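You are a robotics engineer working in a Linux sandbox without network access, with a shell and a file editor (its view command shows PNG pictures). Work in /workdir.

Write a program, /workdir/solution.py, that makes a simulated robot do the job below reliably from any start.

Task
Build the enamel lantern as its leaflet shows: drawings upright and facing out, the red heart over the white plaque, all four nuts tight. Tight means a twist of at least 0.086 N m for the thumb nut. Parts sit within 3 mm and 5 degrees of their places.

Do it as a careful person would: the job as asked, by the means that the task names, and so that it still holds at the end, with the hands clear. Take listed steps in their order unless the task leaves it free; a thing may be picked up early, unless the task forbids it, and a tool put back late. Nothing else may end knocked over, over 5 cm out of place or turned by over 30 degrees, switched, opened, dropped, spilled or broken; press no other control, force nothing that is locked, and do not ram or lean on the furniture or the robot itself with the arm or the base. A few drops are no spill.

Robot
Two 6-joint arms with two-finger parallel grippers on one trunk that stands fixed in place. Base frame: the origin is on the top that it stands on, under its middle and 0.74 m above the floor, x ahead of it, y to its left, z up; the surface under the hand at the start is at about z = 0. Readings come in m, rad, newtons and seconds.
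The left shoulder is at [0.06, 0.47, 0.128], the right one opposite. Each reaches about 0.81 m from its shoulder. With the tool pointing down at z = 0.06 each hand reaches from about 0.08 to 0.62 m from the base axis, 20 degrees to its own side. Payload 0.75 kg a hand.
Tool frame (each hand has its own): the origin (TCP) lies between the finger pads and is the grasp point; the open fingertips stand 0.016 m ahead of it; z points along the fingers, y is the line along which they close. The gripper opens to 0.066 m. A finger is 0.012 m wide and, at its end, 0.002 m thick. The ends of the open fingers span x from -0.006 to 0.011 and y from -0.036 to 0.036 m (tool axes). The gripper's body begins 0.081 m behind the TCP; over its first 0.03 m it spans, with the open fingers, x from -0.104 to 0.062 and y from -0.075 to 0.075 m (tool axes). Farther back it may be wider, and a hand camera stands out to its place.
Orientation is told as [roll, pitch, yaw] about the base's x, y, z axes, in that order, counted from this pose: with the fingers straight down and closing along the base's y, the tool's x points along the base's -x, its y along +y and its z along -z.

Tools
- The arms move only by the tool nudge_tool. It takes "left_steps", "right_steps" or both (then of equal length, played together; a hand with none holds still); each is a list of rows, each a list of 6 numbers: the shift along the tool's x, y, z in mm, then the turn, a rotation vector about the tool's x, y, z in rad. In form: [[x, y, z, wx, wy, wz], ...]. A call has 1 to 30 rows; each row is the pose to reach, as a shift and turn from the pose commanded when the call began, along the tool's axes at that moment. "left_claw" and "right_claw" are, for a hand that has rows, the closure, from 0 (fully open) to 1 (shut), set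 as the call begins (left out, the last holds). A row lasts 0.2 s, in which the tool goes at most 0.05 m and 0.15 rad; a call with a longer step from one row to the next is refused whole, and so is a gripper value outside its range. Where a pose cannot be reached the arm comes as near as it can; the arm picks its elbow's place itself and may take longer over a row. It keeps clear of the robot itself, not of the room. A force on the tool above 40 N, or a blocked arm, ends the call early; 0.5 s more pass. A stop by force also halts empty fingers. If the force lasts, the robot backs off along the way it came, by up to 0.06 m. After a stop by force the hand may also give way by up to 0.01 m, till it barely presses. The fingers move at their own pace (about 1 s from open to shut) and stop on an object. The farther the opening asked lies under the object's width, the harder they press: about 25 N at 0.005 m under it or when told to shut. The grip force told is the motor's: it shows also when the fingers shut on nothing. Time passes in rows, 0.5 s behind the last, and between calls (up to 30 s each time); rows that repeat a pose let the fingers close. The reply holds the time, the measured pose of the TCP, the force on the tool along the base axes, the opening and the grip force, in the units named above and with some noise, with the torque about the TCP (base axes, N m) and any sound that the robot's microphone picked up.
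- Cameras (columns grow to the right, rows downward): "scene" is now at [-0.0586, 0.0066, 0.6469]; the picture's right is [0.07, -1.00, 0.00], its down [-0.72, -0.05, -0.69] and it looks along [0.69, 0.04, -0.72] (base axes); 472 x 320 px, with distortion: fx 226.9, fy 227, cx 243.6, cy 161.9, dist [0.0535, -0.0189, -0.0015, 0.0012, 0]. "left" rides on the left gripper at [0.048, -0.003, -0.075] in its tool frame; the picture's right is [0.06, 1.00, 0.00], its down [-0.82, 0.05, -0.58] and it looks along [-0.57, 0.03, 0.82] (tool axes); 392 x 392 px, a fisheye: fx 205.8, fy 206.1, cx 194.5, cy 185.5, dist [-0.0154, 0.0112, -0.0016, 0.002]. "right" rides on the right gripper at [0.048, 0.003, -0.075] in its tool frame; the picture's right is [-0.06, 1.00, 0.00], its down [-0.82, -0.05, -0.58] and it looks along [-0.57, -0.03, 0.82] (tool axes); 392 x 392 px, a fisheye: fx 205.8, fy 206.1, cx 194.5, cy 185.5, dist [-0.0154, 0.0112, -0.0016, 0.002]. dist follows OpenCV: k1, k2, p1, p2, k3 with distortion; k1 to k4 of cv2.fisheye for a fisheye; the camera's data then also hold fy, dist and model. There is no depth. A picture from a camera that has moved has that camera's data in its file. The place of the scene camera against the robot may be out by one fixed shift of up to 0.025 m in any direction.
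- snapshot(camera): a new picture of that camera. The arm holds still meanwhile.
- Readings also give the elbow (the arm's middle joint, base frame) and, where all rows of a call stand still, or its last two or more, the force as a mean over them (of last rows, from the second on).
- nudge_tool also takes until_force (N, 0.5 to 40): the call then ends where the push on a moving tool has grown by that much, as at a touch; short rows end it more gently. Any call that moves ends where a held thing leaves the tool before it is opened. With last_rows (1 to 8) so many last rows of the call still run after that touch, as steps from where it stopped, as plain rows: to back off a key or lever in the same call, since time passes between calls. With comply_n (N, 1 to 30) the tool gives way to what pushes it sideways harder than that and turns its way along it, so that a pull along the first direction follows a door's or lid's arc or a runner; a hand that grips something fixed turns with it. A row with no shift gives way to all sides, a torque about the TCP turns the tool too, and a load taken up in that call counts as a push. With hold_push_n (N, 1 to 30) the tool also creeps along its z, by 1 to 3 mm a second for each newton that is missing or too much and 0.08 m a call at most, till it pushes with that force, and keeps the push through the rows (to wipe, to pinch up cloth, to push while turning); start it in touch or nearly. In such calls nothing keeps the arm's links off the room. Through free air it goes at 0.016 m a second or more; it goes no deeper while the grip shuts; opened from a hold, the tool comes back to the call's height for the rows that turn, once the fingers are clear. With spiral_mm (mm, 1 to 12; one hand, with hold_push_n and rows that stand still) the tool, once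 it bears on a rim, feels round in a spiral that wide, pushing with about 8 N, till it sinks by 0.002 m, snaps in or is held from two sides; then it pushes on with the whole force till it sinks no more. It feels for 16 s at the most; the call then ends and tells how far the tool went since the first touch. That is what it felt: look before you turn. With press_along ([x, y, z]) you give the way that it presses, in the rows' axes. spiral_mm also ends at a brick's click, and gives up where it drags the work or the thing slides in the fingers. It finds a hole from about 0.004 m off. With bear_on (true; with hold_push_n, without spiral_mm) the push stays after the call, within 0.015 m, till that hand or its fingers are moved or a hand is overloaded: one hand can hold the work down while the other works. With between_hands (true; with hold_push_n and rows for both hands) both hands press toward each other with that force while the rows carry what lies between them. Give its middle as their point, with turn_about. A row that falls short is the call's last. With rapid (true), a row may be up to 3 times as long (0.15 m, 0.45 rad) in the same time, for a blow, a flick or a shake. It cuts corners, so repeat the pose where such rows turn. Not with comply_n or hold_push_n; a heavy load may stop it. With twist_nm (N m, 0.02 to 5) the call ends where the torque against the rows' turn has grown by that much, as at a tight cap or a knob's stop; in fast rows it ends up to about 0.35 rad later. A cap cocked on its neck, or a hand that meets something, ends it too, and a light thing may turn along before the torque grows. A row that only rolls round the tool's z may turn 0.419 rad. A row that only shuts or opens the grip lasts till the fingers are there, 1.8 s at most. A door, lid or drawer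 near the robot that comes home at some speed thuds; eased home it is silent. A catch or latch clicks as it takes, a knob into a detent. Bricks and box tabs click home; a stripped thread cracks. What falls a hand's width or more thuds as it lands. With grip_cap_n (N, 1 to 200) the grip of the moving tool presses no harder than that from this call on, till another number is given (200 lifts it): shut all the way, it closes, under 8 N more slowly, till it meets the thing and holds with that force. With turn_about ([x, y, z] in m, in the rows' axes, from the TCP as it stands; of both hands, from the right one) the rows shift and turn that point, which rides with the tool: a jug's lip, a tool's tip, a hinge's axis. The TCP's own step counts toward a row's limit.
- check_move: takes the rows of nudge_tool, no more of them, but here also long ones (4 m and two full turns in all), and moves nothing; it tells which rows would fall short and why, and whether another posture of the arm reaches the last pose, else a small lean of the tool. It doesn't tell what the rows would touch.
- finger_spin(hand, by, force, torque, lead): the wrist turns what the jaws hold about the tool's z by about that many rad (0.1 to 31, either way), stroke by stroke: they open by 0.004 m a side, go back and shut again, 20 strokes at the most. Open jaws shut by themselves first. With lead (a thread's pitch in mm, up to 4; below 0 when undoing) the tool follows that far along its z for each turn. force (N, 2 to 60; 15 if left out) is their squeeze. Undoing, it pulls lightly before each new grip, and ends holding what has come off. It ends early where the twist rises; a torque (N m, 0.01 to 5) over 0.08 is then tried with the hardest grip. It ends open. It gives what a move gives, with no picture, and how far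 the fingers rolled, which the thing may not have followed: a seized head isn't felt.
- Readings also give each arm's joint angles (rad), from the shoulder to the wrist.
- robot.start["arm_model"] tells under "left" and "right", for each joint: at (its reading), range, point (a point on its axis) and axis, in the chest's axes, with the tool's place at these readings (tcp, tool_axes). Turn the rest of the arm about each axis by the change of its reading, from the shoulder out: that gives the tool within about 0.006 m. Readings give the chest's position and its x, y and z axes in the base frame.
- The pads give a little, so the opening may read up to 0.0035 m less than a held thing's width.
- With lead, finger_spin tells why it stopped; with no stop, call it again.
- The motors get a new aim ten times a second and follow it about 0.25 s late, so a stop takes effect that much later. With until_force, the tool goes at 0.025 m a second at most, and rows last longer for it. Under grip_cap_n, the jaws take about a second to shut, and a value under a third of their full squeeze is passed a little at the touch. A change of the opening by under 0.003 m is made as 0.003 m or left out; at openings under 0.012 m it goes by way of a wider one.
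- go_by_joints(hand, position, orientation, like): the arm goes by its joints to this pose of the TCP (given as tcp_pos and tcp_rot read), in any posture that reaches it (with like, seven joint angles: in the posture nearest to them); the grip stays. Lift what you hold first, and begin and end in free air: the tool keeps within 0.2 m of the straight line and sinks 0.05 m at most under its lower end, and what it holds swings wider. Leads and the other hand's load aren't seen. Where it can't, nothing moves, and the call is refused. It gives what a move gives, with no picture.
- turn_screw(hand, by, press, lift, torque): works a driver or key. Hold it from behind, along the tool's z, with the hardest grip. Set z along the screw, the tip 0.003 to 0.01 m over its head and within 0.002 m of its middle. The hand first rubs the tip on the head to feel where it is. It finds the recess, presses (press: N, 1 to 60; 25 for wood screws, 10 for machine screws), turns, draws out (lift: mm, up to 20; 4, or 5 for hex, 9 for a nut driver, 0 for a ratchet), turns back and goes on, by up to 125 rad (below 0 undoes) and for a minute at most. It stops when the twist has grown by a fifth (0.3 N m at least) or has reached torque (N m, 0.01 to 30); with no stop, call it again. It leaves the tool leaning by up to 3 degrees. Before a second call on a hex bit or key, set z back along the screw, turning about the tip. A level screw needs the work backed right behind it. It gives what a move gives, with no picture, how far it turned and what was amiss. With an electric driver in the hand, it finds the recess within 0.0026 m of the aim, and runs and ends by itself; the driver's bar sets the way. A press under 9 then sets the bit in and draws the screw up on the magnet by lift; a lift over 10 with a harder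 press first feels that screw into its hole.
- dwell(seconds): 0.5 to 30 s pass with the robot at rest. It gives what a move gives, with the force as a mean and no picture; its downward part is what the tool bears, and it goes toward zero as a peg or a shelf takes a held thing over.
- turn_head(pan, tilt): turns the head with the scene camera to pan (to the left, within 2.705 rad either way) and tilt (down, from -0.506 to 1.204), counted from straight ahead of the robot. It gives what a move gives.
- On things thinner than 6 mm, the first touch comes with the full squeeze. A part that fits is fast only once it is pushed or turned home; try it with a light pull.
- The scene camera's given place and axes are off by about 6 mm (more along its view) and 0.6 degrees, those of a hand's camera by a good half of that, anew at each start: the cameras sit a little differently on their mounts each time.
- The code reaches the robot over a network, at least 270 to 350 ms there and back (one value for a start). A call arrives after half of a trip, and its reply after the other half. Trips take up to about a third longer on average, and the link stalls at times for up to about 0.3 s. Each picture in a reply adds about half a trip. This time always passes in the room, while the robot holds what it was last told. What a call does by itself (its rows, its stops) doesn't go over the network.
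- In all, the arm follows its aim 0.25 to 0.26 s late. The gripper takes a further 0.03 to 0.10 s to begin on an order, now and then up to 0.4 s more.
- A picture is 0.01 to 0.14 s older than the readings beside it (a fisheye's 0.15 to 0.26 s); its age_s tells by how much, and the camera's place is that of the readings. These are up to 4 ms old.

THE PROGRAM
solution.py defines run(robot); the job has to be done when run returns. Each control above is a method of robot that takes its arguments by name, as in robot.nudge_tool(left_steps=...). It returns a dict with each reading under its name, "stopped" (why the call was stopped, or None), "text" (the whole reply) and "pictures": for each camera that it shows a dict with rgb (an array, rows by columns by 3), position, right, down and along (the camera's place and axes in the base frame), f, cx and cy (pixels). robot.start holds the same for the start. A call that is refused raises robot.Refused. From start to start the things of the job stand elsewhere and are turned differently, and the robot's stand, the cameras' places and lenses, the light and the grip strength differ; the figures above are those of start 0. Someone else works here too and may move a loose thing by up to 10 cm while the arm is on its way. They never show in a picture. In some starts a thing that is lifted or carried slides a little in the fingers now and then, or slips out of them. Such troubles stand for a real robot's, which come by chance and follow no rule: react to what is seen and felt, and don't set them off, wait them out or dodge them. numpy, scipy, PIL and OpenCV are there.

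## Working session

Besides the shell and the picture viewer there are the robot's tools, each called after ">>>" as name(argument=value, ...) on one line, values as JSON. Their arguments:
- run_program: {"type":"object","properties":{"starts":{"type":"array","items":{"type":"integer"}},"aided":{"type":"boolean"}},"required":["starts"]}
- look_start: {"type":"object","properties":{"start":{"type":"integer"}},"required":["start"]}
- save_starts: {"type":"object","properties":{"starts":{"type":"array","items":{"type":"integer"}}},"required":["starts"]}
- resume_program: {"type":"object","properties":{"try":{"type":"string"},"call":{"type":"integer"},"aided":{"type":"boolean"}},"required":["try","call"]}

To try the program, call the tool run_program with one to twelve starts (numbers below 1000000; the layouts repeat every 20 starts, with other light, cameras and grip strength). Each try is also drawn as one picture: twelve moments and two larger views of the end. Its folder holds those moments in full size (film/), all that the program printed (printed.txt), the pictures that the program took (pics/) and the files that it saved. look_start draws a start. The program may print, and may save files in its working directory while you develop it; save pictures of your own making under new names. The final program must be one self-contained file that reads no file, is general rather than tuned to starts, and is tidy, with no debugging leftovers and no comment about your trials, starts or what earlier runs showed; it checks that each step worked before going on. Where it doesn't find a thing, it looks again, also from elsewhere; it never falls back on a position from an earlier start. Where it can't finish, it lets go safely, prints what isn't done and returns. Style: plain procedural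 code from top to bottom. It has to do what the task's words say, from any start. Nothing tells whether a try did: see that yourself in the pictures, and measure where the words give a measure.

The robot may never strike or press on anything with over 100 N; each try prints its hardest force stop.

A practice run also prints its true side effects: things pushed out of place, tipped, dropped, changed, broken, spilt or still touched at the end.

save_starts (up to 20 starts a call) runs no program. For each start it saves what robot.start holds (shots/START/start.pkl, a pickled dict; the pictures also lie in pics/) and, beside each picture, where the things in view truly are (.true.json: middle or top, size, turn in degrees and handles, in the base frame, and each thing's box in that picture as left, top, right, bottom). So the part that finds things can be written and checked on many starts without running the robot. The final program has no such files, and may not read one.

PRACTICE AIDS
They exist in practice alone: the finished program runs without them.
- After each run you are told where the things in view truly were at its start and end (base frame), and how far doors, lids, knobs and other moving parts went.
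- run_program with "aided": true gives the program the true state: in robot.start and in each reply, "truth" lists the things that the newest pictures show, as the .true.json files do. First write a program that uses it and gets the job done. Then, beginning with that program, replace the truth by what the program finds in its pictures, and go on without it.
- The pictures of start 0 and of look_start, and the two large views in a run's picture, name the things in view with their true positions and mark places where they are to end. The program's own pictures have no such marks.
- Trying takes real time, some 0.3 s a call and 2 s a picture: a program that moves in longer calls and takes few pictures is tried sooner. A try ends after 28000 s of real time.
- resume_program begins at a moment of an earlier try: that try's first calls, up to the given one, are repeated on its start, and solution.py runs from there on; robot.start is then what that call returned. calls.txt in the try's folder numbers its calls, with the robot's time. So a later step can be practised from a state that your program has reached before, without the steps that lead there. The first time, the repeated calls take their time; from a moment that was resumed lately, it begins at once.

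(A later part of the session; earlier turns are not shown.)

>>> run_program(starts=[0], aided=true)

```text
start 0: the program ran to its end; ended at 17 s after 14 calls; force stops 0; side effects: none; picture: runs/003_start0/film.png
truly, at the start (base frame, m): lantern base middle [0.33, 0.01, 0.057], turned -90.0 degrees; candle cup middle [0.35, 0.135, 0.011], turned 90.0 degrees; tea light middle [0.355, 0.215, 0.015], turned 90.0 degrees; grooved post middle [0.44, 0.125, 0.058], turned -90.0 degrees; grooved post middle [0.44, 0.185, 0.058], turned -90.0 degrees; grooved post middle [0.44, 0.245, 0.058], turned -90.0 degrees; grooved post middle [0.44, 0.305, 0.058], turned -90.0 degrees; red heart panel middle [0.449, -0.23, 0.045], turned -90.0 degrees; yellow star panel middle [0.383, -0.13, 0.045], turned -90.0 degrees; green leaf panel middle [0.383, -0.23, 0.045], turned -90.0 degrees; blue flower panel middle [0.449, -0.13, 0.045], turned -90.0 degrees; top frame middle [0.28, -0.175, 0.019], turned -90.0 degrees; copper dome middle [0.35, 0.3, 0.024], turned 90.0 degrees; thumb nut middle [0.265, 0.125, 0.014], turned 90.0 degrees; thumb nut middle [0.265, 0.185, 0.014], turned 90.0 degrees; thumb nut middle [0.265, 0.245, 0.014], turned 90.0 degrees
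truly, at the end (base frame, m): lantern base middle [0.33, 0.01, 0.057], turned -90.0 degrees; candle cup middle [0.35, 0.135, 0.011], turned 90.0 degrees; tea light middle [0.355, 0.215, 0.015], turned 90.0 degrees; grooved post middle [0.44, 0.125, 0.058], turned -90.0 degrees; grooved post middle [0.44, 0.185, 0.058], turned -90.0 degrees; grooved post middle [0.44, 0.245, 0.058], turned -90.0 degrees; grooved post middle [0.44, 0.305, 0.058], turned -90.0 degrees; red heart panel middle [0.449, -0.23, 0.045], turned -90.0 degrees; yellow star panel middle [0.383, -0.13, 0.045], turned -90.0 degrees; green leaf panel middle [0.383, -0.23, 0.045], turned -90.0 degrees; blue flower panel middle [0.449, -0.13, 0.045], turned -90.0 degrees; top frame middle [0.28, -0.175, 0.019], turned -90.0 degrees; copper dome middle [0.35, 0.3, 0.024], turned 90.0 degrees; thumb nut middle [0.265, 0.125, 0.014], turned 90.0 degrees; thumb nut middle [0.265, 0.185, 0.014], turned 90.0 degrees; thumb nut middle [0.265, 0.245, 0.014], turned 90.0 degrees
0.0, 1.419, -0.003, 1.892, 0.634]
left_elbow: [0.0709, 0.462, 0.4341]
right_tcp_pos: [0.5194, -0.0799, 0.2975]
right_tcp_rot: [0.014, -0.888, -0.012]
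right_wrist_force: [-5.2, -6.8, -3.7]
right_ft_torque: [0.07, 0.0, -0.01]
right_opening: 0.0659
right_grasp_force: 0.0
right_joint angles: [0.908, 0.522, 0.0, 0.831, -0.7, 1.23, 0.956]
right_elbow: [0.184, -0.3118, 0.3589]
right joints allow a turn about the tool's z of: [2.094, -4.014]
chest position: [-0.0001, 0.0001, 0.1279]
chest axes: [[1.0, 0.0, 0.0], [0.0, 1.0, 0.0], [0.0, 0.0, 1.0]]
head pan, tilt: [0.065, 0.808]
['stopped', 'text', 'time_s', 'left_tcp_pos', 'left_tcp_rot', 'left_wrist_force', 'left_ft_torque', 'left_opening', 'left_grasp_force', 'left_joint angles', 'left_elbow', 'right_tcp_pos', 'right_tcp_rot', 'right_wrist_force', 'right_ft_torque', 'right_opening', 'right_grasp_force', 'right_joint angles', 'right_elbow', "right joints allow a turn about the tool's z of", 'chest position', 'chest axes', 'head pan, tilt', 'truth', 'pictures'] []
CMD right [0.52, 0.12, 0.3]
time_s: 16.7
left_tcp_pos: [0.2992, 0.2942, 0.3232]
left_tcp_rot: [0.014, 0.011, 0.0]
left_wrist_force: [0.3, 0.1, -0.6]
left_ft_torque: [-0.04, 0.04, -0.03]
left_opening: 0.0659
left_grasp_force: 0.0
left_joint angles: [0.637, -0.152, 0.0, 1.419, -0.003, 1.892, 0.634]
left_elbow: [0.0709, 0.462, 0.4341]
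right_tcp_pos: [0.5204, -0.0376, 0.2945]
right_tcp_rot: [-0.003, -0.887, 0.002]
right_wrist_force: [-2.3, -3.9, -1.0]
right_ft_torque: [0.08, -0.02, -0.01]
right_opening: 0.0659
right_grasp_force: 0.1
right_joint angles: [0.956, 0.833, 0.0, 0.272, -0.693, 1.457, 0.822]
right_elbow: [0.2111, -0.2561, 0.286]
right hand out of reach, approached as far as the arm can: row 2 (row 2: the arm is stretched; short by 0.019 m and 0.0 rad)
right joints allow a turn about the tool's z of: [2.269, -3.84]
chest position: [-0.0001, 0.0001, 0.1279]
chest axes: [[1.0, 0.0, 0.0], [0.0, 1.0, 0.0], [0.0, 0.0, 1.0]]
head pan, tilt: [0.065, 0.808]
['stopped', 'text', 'time_s', 'left_tcp_pos', 'left_tcp_rot', 'left_wrist_force', 'left_ft_torque', 'left_opening', 'left_grasp_force', 'left_joint angles', 'left_elbow', 'right_tcp_pos', 'right_tcp_rot', 'right_wrist_force', 'right_ft_torque', 'right_opening', 'right_grasp_force', 'right_joint angles', 'right_elbow', 'right hand out of reach, approached as far as the arm can', "right joints allow a turn about the tool's z of", 'chest position', 'chest axes', 'head pan, tilt', 'truth', 'pictures'] []
taken
```

```bash
cd /workdir; ls -R runs/003_start0; cat runs/003_start0/calls.txt; head -60 runs/003_start0/printed.txt; python3 -c "
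import cv2,glob,numpy as np
fs=sorted(glob.glob('runs/003_start0/pics/*right.png'));print(fs)
ims=[cv2.resize(cv2.imread(f)[::-1,::-1],None,fx=1.5,fy=1.5,interpolation=cv2.INTER_CUBIC) for f in fs[-6:]]
cv2.imwrite('tmp/a.png',np.vstack([np.hstack(ims[:3]),np.hstack(ims[3:])]))
"
```

```text
runs/003_start0:
calls.txt
film
film.png
pics
printed.txt
solution.py

runs/003_start0/film:
00_0s.png
01_0s.png
02_3s.png
03_3s.png
04_3s.png
05_8s.png
06_8s.png
07_15s.png
08_15s.png
09_15s.png
10_17s.png
11_17s.png

runs/003_start0/pics:
000_left.json
000_left.png
000_right.json
000_right.png
000_scene.json
000_scene.png
002_scene.json
002_scene.png
004_right.json
004_right.png
006_right.json
006_right.png
009_right.json
009_right.png
011_right.json
011_right.png
014_right.json
014_right.png
016_right.json
016_right.png
1 2.1 s nudge_tool
2 2.5 s snapshot
3 5.2 s nudge_tool
4 5.5 s snapshot
5 7.4 s nudge_tool
6 7.8 s snapshot
7 9.3 s nudge_tool
8 9.7 s snapshot
9 12.4 s nudge_tool
10 12.8 s snapshot
11 14.6 s nudge_tool
12 15.0 s snapshot
13 16.7 s nudge_tool
14 17.1 s snapshot
/workdir/runs/003_start0 ['.link', 'solution.py', 'printed.txt', 'pics']
CMD right [0.25, -0.3, 0.3]
time_s: 2.1
left_tcp_pos: [0.2991, 0.2945, 0.3232]
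left_tcp_rot: [0.014, 0.012, 0.0]
left_wrist_force: [0.5, 0.1, 0.0]
left_ft_torque: [-0.01, 0.09, -0.01]
left_opening: 0.0659
left_grasp_force: 0.0
left_joint angles: [0.635, -0.152, 0.0, 1.419, -0.003, 1.892, 0.634]
left_elbow: [0.0709, 0.462, 0.4341]
right_tcp_pos: [0.252, -0.3003, 0.2999]
right_tcp_rot: [0.009, -0.001, -0.007]
right_wrist_force: [2.5, 2.2, 3.6]
right_ft_torque: [0.02, -0.11, -0.08]
right_opening: 0.0659
right_grasp_force: 0.1
right_joint angles: [0.721, -0.318, 0.0, 1.662, 0.005, 1.792, 0.726]
right_elbow: [0.032, -0.495, 0.432]
right joints allow a turn about the tool's z of: [2.269, -3.665]
chest position: [-0.0001, 0.0001, 0.1279]
chest axes: [[1.0, 0.0, 0.0], [0.0, 1.0, 0.0], [0.0, 0.0, 1.0]]
head pan, tilt: [0.065, 0.808]
['stopped', 'text', 'time_s', 'left_tcp_pos', 'left_tcp_rot', 'left_wrist_force', 'left_ft_torque', 'left_opening', 'left_grasp_force', 'left_joint angles', 'left_elbow', 'right_tcp_pos', 'right_tcp_rot', 'right_wrist_force', 'right_ft_torque', 'right_opening', 'right_grasp_force', 'right_joint angles', 'right_elbow', "right joints allow a turn about the tool's z of", 'chest position', 'chest axes', 'head pan, tilt', 'truth', 'pictures'] []
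taken
CMD right [0.47, -0.12, 0.2]
time_s: 5.2
left_tcp_pos: [0.2992, 0.2944, 0.3232]
left_tcp_rot: [0.014, 0.012, 0.0]
left_wrist_force: [0.4, -0.7, -0.7]
left_ft_torque: [-0.04, 0.09, -0.02]
left_opening: 0.0659
left_grasp_force: 0.1
left_joint angles: [0.635, -0.152, 0.0, 1.419, -0.003, 1.892, 0.634]
left_elbow: [0.0709, 0.462, 0.4341]
right_tcp_pos: [0.4684, -0.1254, 0.1997]
right_tcp_rot: [0.007, -0.883, -0.012]
right_wrist_force: [-2.4, -3.6, -1.1]
right_ft_torque: [-0.09, 0.09, -0.03]
right_opening: 0.0659
right_grasp_force: 0.1
right_joint angles: [0.935, 0.272, 0.0, 1.55, -0.894, 0.929, 1.361]
right_elbow: [0.1421, -0.359, 0.401]
right joints allow a turn about the tool's z of: [1.571, -4.363]
chest position: [-0.0001, 0.0001, 0.1279]
chest axes: [[1.0, 0.0, 0.0], [0.0, 1.0, 0.0], [0.0, 0.0, 1.0]]
head pan, tilt: [0.065, 0.808]
['stopped', 'text', 'time_s', 'left_tcp_pos', 'left_tcp_rot', 'left_wrist_force', 'left_ft_torque', 'left_opening', 'left_grasp_force', 'left_joint angles', 'left_elbow', 'right_tcp_pos', 'right_tcp_rot', 'right_wrist_force', 'right_ft_torque', 'right_opening', 'right_grasp_force', 'right_joint angles', 'right_elbow', "right joints allow a turn about the tool's z of", 'chest position', 'chest axes', 'head pan, tilt', 'truth', 'pictures'] []
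CMD right [0.47, 0.0, 0.2]
time_s: 7.4
left_tcp_pos: [0.2992, 0.2944, 0.3232]
left_tcp_rot: [0.014, 0.012, 0.0]
left_wrist_force: [-0.7, 0.1, -0.1]
left_ft_torque: [-0.01, 0.04, 0.01]
left_opening: 0.0659
left_grasp_force: 0.1
left_joint angles: [0.635, -0.152, 0.0, 1.419, -0.003, 1.892, 0.634]
left_elbow: [0.0709, 0.462, 0.4341]
right_tcp_pos: [0.4694, -0.0013, 0.1995]
right_tcp_rot: [0.005, -0.896, -0.005]
['runs/003_start0/pics/000_right.png', 'runs/003_start0/pics/004_right.png', 'runs/003_start0/pics/006_right.png', 'runs/003_start0/pics/009_right.png', 'runs/003_start0/pics/011_right.png', 'runs/003_start0/pics/014_right.png', 'runs/003_start0/pics/016_right.png']
```

View /workdir/tmp/a.png

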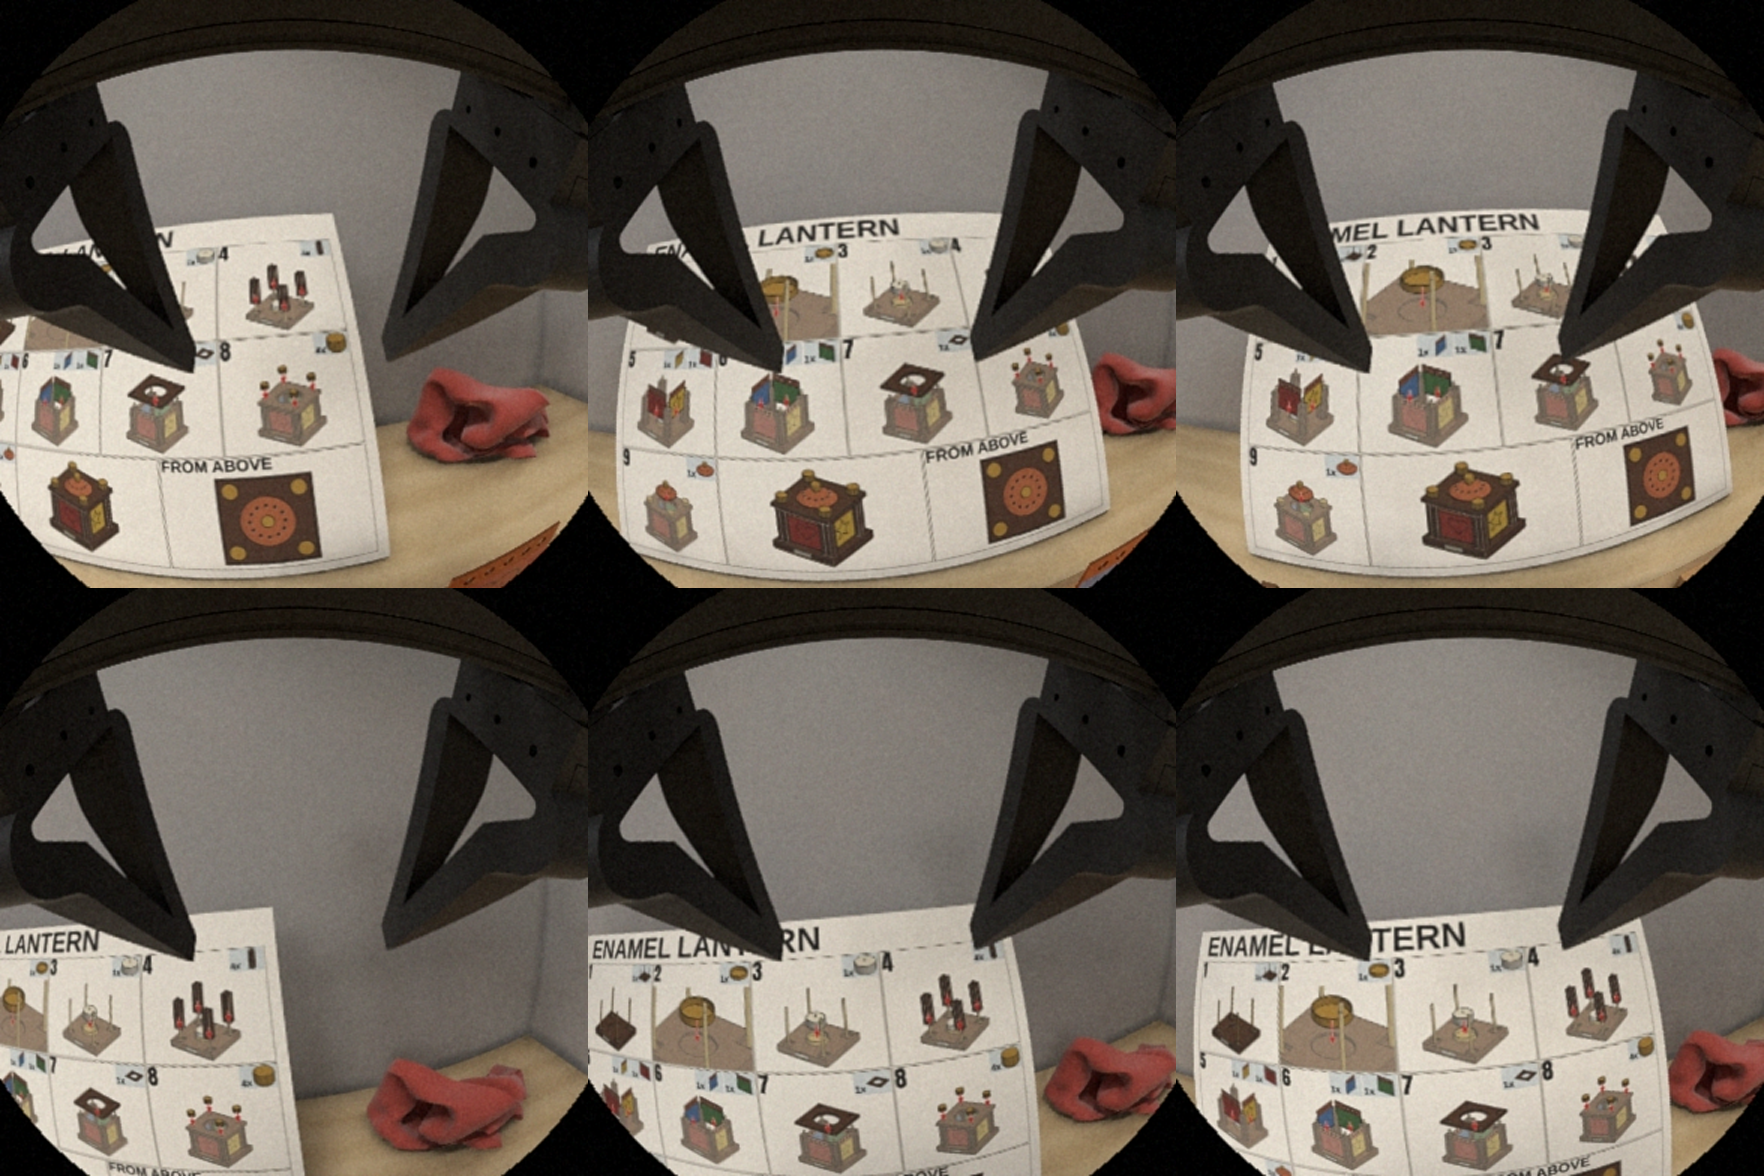

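```bash
cd /workdir; mkdir -p dev; cat > dev/lib0.py <<'EOF'
import numpy as np, pickle, os
from scipy.spatial.transform import Rotation as Rot
R0=np.diag([-1.,1,-1])
def rpy(r,p,y): return Rot.from_euler('xyz',[r,p,y]).as_matrix()@R0
class Bot:
    def __init__(s,robot):
        s.robot=robot; st=robot.start; s.last=st; s.log=[]
        s.cmd={h:(np.array(st[h+'_tcp_pos']),rpy(*st[h+'_tcp_rot'])) for h in('left','right')}
    def go(s,h,p,R,step=0.04,hold=0,**kw):
        p0,Ra=s.cmd[h]; d=Ra.T@(np.array(p)-p0); w=Rot.from_matrix(Ra.T@R).as_rotvec()
        n=int(max(np.linalg.norm(d)/step,np.linalg.norm(w)/0.12))+1
        rows=[list(d*1000*(i+1)/n)+list(w*(i+1)/n) for i in range(n)]
        rows+= [rows[-1]]*hold
        r=s.robot.nudge_tool(**{h+'_steps':rows},**kw)
        s.cmd[h]=(np.array(p),R); s.last=r
        print('go',h,np.round(p,4),'got',r[h+'_tcp_pos'],r[h+'_tcp_rot'],'F',r[h+'_wrist_force'],'open',r[h+'_opening'],r['stopped'],[ (k,r[k]) for k in r if 'reach' in k or 'sound' in k])
        s.log.append(('go',h,s.cmd[h],r))
        return r
    def snap(s,c,tag=''):
        r=s.robot.snapshot(camera=c); s.log.append(('snap',c,tag,r)); return r
    def save(s): pickle.dump(s.log,open('log.pkl','wb'))
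EOF
cat > solution.py <<'EOF'
import sys; sys.path.insert(0,'/workdir/dev')
from lib0 import *
def run(robot):
    b=Bot(robot)
    b.go('right',[0.25,-0.25,0.25],rpy(0,0,0))
    # posts
    for p,R in [([0.44,0.245,0.125],rpy(0,0,0)),([0.48,0.245,0.125],rpy(0,0,0)),([0.42,0.215,0.115],rpy(0,-0.5,0)),([0.42,0.215,0.125],rpy(0,0,-0.8)),([0.44,0.185,0.125],rpy(0,0,-1.57))]:
        b.go('left',p,R,hold=1); b.snap('left','post')
    for p,R in [([0.35,0.3,0.07],rpy(0,0,0)),([0.35,0.215,0.05],rpy(0,0,0)),([0.35,0.135,0.05],rpy(0,0,0)),([0.265,0.185,0.04],rpy(0,0,0)),([0.29,0.185,0.04],rpy(0,0,0)),([0.25,0.185,0.04],rpy(0,-0.6,0))]:
        b.go('left',p,R,hold=1); b.snap('left','small')
    b.go('left',[0.25,0.2,0.2],rpy(0,0,0))
    for p,R in [([0.33,0.01,0.14],rpy(0,0,0)),([0.37,0.01,0.14],rpy(0,0,0)),([0.29,0.05,0.135],rpy(0,0,-0.8)),([0.24,0.01,0.135],rpy(0,-0.5,0)),([0.23,0.01,0.06],rpy(0,-0.5,0))]:
        b.go('left',p,R,hold=1); b.snap('left','base')
    b.go('left',[0.2,0.01,0.2],rpy(0,0,0))
    b.go('left',[0.25,0.3,0.25],rpy(0,0,0))
    for p,R in [([0.28,-0.175,0.07],rpy(0,0,0)),([0.32,-0.175,0.07],rpy(0,0,0)),([0.2,-0.175,0.04],rpy(0,-0.8,0)),([0.34,-0.13,0.08],rpy(0,-0.6,0)),([0.34,-0.23,0.08],rpy(0,-0.6,0)),([0.38,-0.18,0.13],rpy(0,0,0)),([0.42,-0.18,0.13],rpy(0,0,1.57)),([0.45,-0.18,0.13],rpy(0,0,3.0))]:
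        b.go('right',p,R,hold=1); b.snap('right','panel')
    b.save()
EOF
cat > dev/mont.py <<'EOF'
import cv2,sys,pickle,numpy as np
def mont(ims,out,cols=3,f=1.5,flip=True):
    ims=[cv2.resize(np.ascontiguousarray(i[::-1,::-1] if flip else i),None,fx=f,fy=f,interpolation=cv2.INTER_CUBIC) for i in ims]
    H=max(i.shape[0] for i in ims);W=max(i.shape[1] for i in ims)
    ims=[cv2.copyMakeBorder(i,0,H-i.shape[0],0,W-i.shape[1],cv2.BORDER_CONSTANT) for i in ims]
    while len(ims)%cols: ims.append(ims[0]*0)
    cv2.imwrite(out,np.vstack([np.hstack(ims[i:i+cols]) for i in range(0,len(ims),cols)])[...,::-1])
def snaps(run):
    return [(l[2],l[3]['pictures'][l[1]],l[3]) for l in pickle.load(open(f'/workdir/runs/{run}/log.pkl','rb')) if l[0]=='snap']
EOF
```

```text
(no output)
```

>>> run_program(starts=[0], aided=true)

```text
start 0: the program ran to its end; ended at 75 s after 52 calls; force stops 0; side effects: none; picture: runs/004_start0/film.png
truly, at the start (base frame, m): lantern base middle [0.33, 0.01, 0.057], turned -90.0 degrees; candle cup middle [0.35, 0.135, 0.011], turned 90.0 degrees; tea light middle [0.355, 0.215, 0.015], turned 90.0 degrees; grooved post middle [0.44, 0.125, 0.058], turned -90.0 degrees; grooved post middle [0.44, 0.185, 0.058], turned -90.0 degrees; grooved post middle [0.44, 0.245, 0.058], turned -90.0 degrees; grooved post middle [0.44, 0.305, 0.058], turned -90.0 degrees; red heart panel middle [0.449, -0.23, 0.045], turned -90.0 degrees; yellow star panel middle [0.383, -0.13, 0.045], turned -90.0 degrees; green leaf panel middle [0.383, -0.23, 0.045], turned -90.0 degrees; blue flower panel middle [0.449, -0.13, 0.045], turned -90.0 degrees; top frame middle [0.28, -0.175, 0.019], turned -90.0 degrees; copper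 dome middle [0.35, 0.3, 0.024], turned 90.0 degrees; thumb nut middle [0.265, 0.125, 0.014], turned 90.0 degrees; thumb nut middle [0.265, 0.185, 0.014], turned 90.0 degrees; thumb nut middle [0.265, 0.245, 0.014], turned 90.0 degrees
truly, at the end (base frame, m): lantern base middle [0.33, 0.01, 0.057], turned -90.0 degrees; candle cup middle [0.35, 0.135, 0.011], turned 90.0 degrees; tea light middle [0.353, 0.215, 0.015], turned 92.0 degrees; grooved post middle [0.411, 0.228, 0.058], turned -62.0 degrees; grooved post middle [0.382, 0.281, 0.058], turned -53.0 degrees; grooved post middle [0.355, 0.334, 0.058], turned -77.0 degrees; grooved post middle [0.327, 0.388, 0.058], turned -64.0 degrees; red heart panel middle [0.448, -0.23, 0.045], turned -90.0 degrees; yellow star panel middle [0.382, -0.13, 0.045], turned -90.0 degrees; green leaf panel middle [0.382, -0.23, 0.045], turned -90.0 degrees; blue flower panel middle [0.448, -0.13, 0.045], turned -90.0 degrees; top frame middle [0.28, -0.175, 0.019], turned -90.0 degrees; copper dome middle [0.3, 0.303, 0.024], turned 132.0 degrees; thumb nut middle [0.265, 0.125, 0.014], turned 90.0 degrees; thumb nut middle [0.265, 0.185, 0.014], turned 90.0 degrees; thumb nut middle [0.265, 0.245, 0.014], turned 90.0 degrees
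0.35  0.215 0.05 ] got [0.348, 0.2178, 0.0492] [0.007, 0.003, 0.0] F [-3.5, 3.3, 0.7] open 0.0659 None []
go left [0.35  0.135 0.05 ] got [0.3499, 0.1379, 0.0515] [0.007, 0.002, -0.002] F [-3.7, 5.7, -0.5] open 0.0659 None []
go left [0.265 0.185 0.04 ] got [0.2672, 0.1863, 0.039] [0.01, 0.004, 0.002] F [4.5, -3.7, -0.5] open 0.0659 None []
go left [0.29  0.185 0.04 ] got [0.2873, 0.1856, 0.0413] [0.005, -0.002, 0.002] F [-3.8, 2.9, -0.1] open 0.0659 None []
go left [0.25  0.185 0.04 ] got [0.254, 0.1839, 0.041] [0.005, -0.602, -0.001] F [1.3, -2.7, -0.3] open 0.0659 None []
go left [0.25 0.2  0.2 ] got [0.2469, 0.2011, 0.1975] [0.012, -0.009, -0.002] F [-2.1, 2.1, -1.7] open 0.0659 None []
go left [0.33 0.01 0.14] got [0.3306, 0.0149, 0.1397] [0.014, -0.003, 0.0] F [-4.5, 9.1, -1.8] open 0.0659 None []
go left [0.37 0.01 0.14] got [0.3698, 0.0104, 0.1385] [0.012, 0.0, 0.005] F [-6.7, 9.8, -2.7] open 0.0659 None []
go left [0.29  0.05  0.135] got [0.2936, 0.0498, 0.1253] [0.01, 0.016, -0.789] F [4.3, -7.1, -0.2] open 0.0659 None []
go left [0.24  0.01  0.135] got [0.2423, 0.0131, 0.1327] [0.014, -0.502, -0.005] F [-0.6, 5.6, -0.6] open 0.0659 None []
go left [0.23 0.01 0.06] got [0.2344, 0.0097, 0.063] [-0.002, -0.506, 0.004] F [0.0, -0.2, 2.6] open 0.0659 None []
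go left [0.2  0.01 0.2 ] got [0.1986, 0.0123, 0.1932] [0.021, -0.012, -0.002] F [-1.8, 5.7, -3.2] open 0.0659 None []
go left [0.25 0.3  0.25] got [0.2502, 0.2952, 0.2527] [0.002, -0.009, 0.0] F [2.7, -3.6, 2.4] open 0.0659 None []
go right [ 0.28  -0.175  0.07 ] got [0.2826, -0.1739, 0.0767] [0.02, -0.007, 0.002] F [0.0, -0.1, 1.6] open 0.0659 None []
go right [ 0.32  -0.175  0.07 ] got [0.3172, -0.1747, 0.0722] [0.009, -0.002, 0.0] F [-3.8, -4.2, -0.4] open 0.0659 None []
go right [ 0.2   -0.175  0.04 ] got [0.2017, -0.1708, 0.0443] [0.024, -0.801, -0.023] F [0.8, 0.6, 2.2] open 0.0659 None []
go right [ 0.34 -0.13  0.08] got [0.3375, -0.1301, 0.0824] [0.009, -0.606, -0.009] F [-1.6, -4.3, -0.4] open 0.0659 None []
go right [ 0.34 -0.23  0.08] got [0.3395, -0.2276, 0.079] [0.011, -0.6, -0.016] F [2.0, 4.5, -1.7] open 0.0659 None []
go right [ 0.38 -0.18  0.13] got [0.3775, -0.1817, 0.1312] [0.009, 0.002, 0.003] F [-3.5, -3.7, -2.5] open 0.0659 None []
go right [ 0.42 -0.18  0.13] got [0.4159, -0.1789, 0.1309] [0.009, -0.007, 1.566] F [-5.5, -3.7, -1.2] open 0.0659 None []
go right [ 0.45 -0.18  0.13] got [0.4469, -0.1783, 0.1304] [-0.005, -0.009, 2.997] F [-4.8, -3.0, -0.8] open 0.0659 None []
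```

```bash
cd /workdir; head -8 runs/004_start0/printed.txt; python3 -c "
import sys; sys.path.insert(0,'dev')
from mont import *
S=snaps('004_start0')
mont([s[1]['rgb'] for s in S[:6]],'tmp/a.png')
mont([s[1]['rgb'] for s in S[6:12]],'tmp/b.png')
mont([s[1]['rgb'] for s in S[12:18]],'tmp/c.png')
mont([s[1]['rgb'] for s in S[18:24]],'tmp/d.png')
"
```

```text
go right [ 0.25 -0.25  0.25] got [0.2508, -0.2492, 0.2515] [0.005, -0.001, 0.002] F [2.5, 2.9, 3.5] open 0.0659 None []
go left [0.44  0.245 0.125] got [0.4357, 0.242, 0.1247] [0.001, 0.011, 0.002] F [-5.9, 2.5, -1.2] open 0.0659 None []
go left [0.48  0.245 0.125] got [0.4776, 0.244, 0.1234] [0.0, 0.009, 0.005] F [-7.1, 2.2, -2.6] open 0.0659 None []
go left [0.42  0.215 0.115] got [0.4218, 0.2153, 0.1101] [0.012, -0.489, 0.0] F [5.2, -3.3, -0.8] open 0.0659 None []
go left [0.42  0.215 0.125] got [0.4162, 0.2146, 0.1242] [0.002, 0.003, -0.803] F [-4.9, 3.0, -2.1] open 0.0659 None []
go left [0.44  0.185 0.125] got [0.4412, 0.1889, 0.1242] [-0.007, 0.005, -1.56] F [-5.7, 4.2, -1.4] open 0.0659 None []
go left [0.35 0.3  0.07] got [0.3512, 0.2964, 0.0701] [0.002, -0.001, -0.016] F [3.2, -2.4, -0.3] open 0.0659 None []
go left [0.35  0.215 0.05 ] got [0.348, 0.2178, 0.0492] [0.007, 0.003, 0.0] F [-3.5, 3.3, 0.7] open 0.0659 None []
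```

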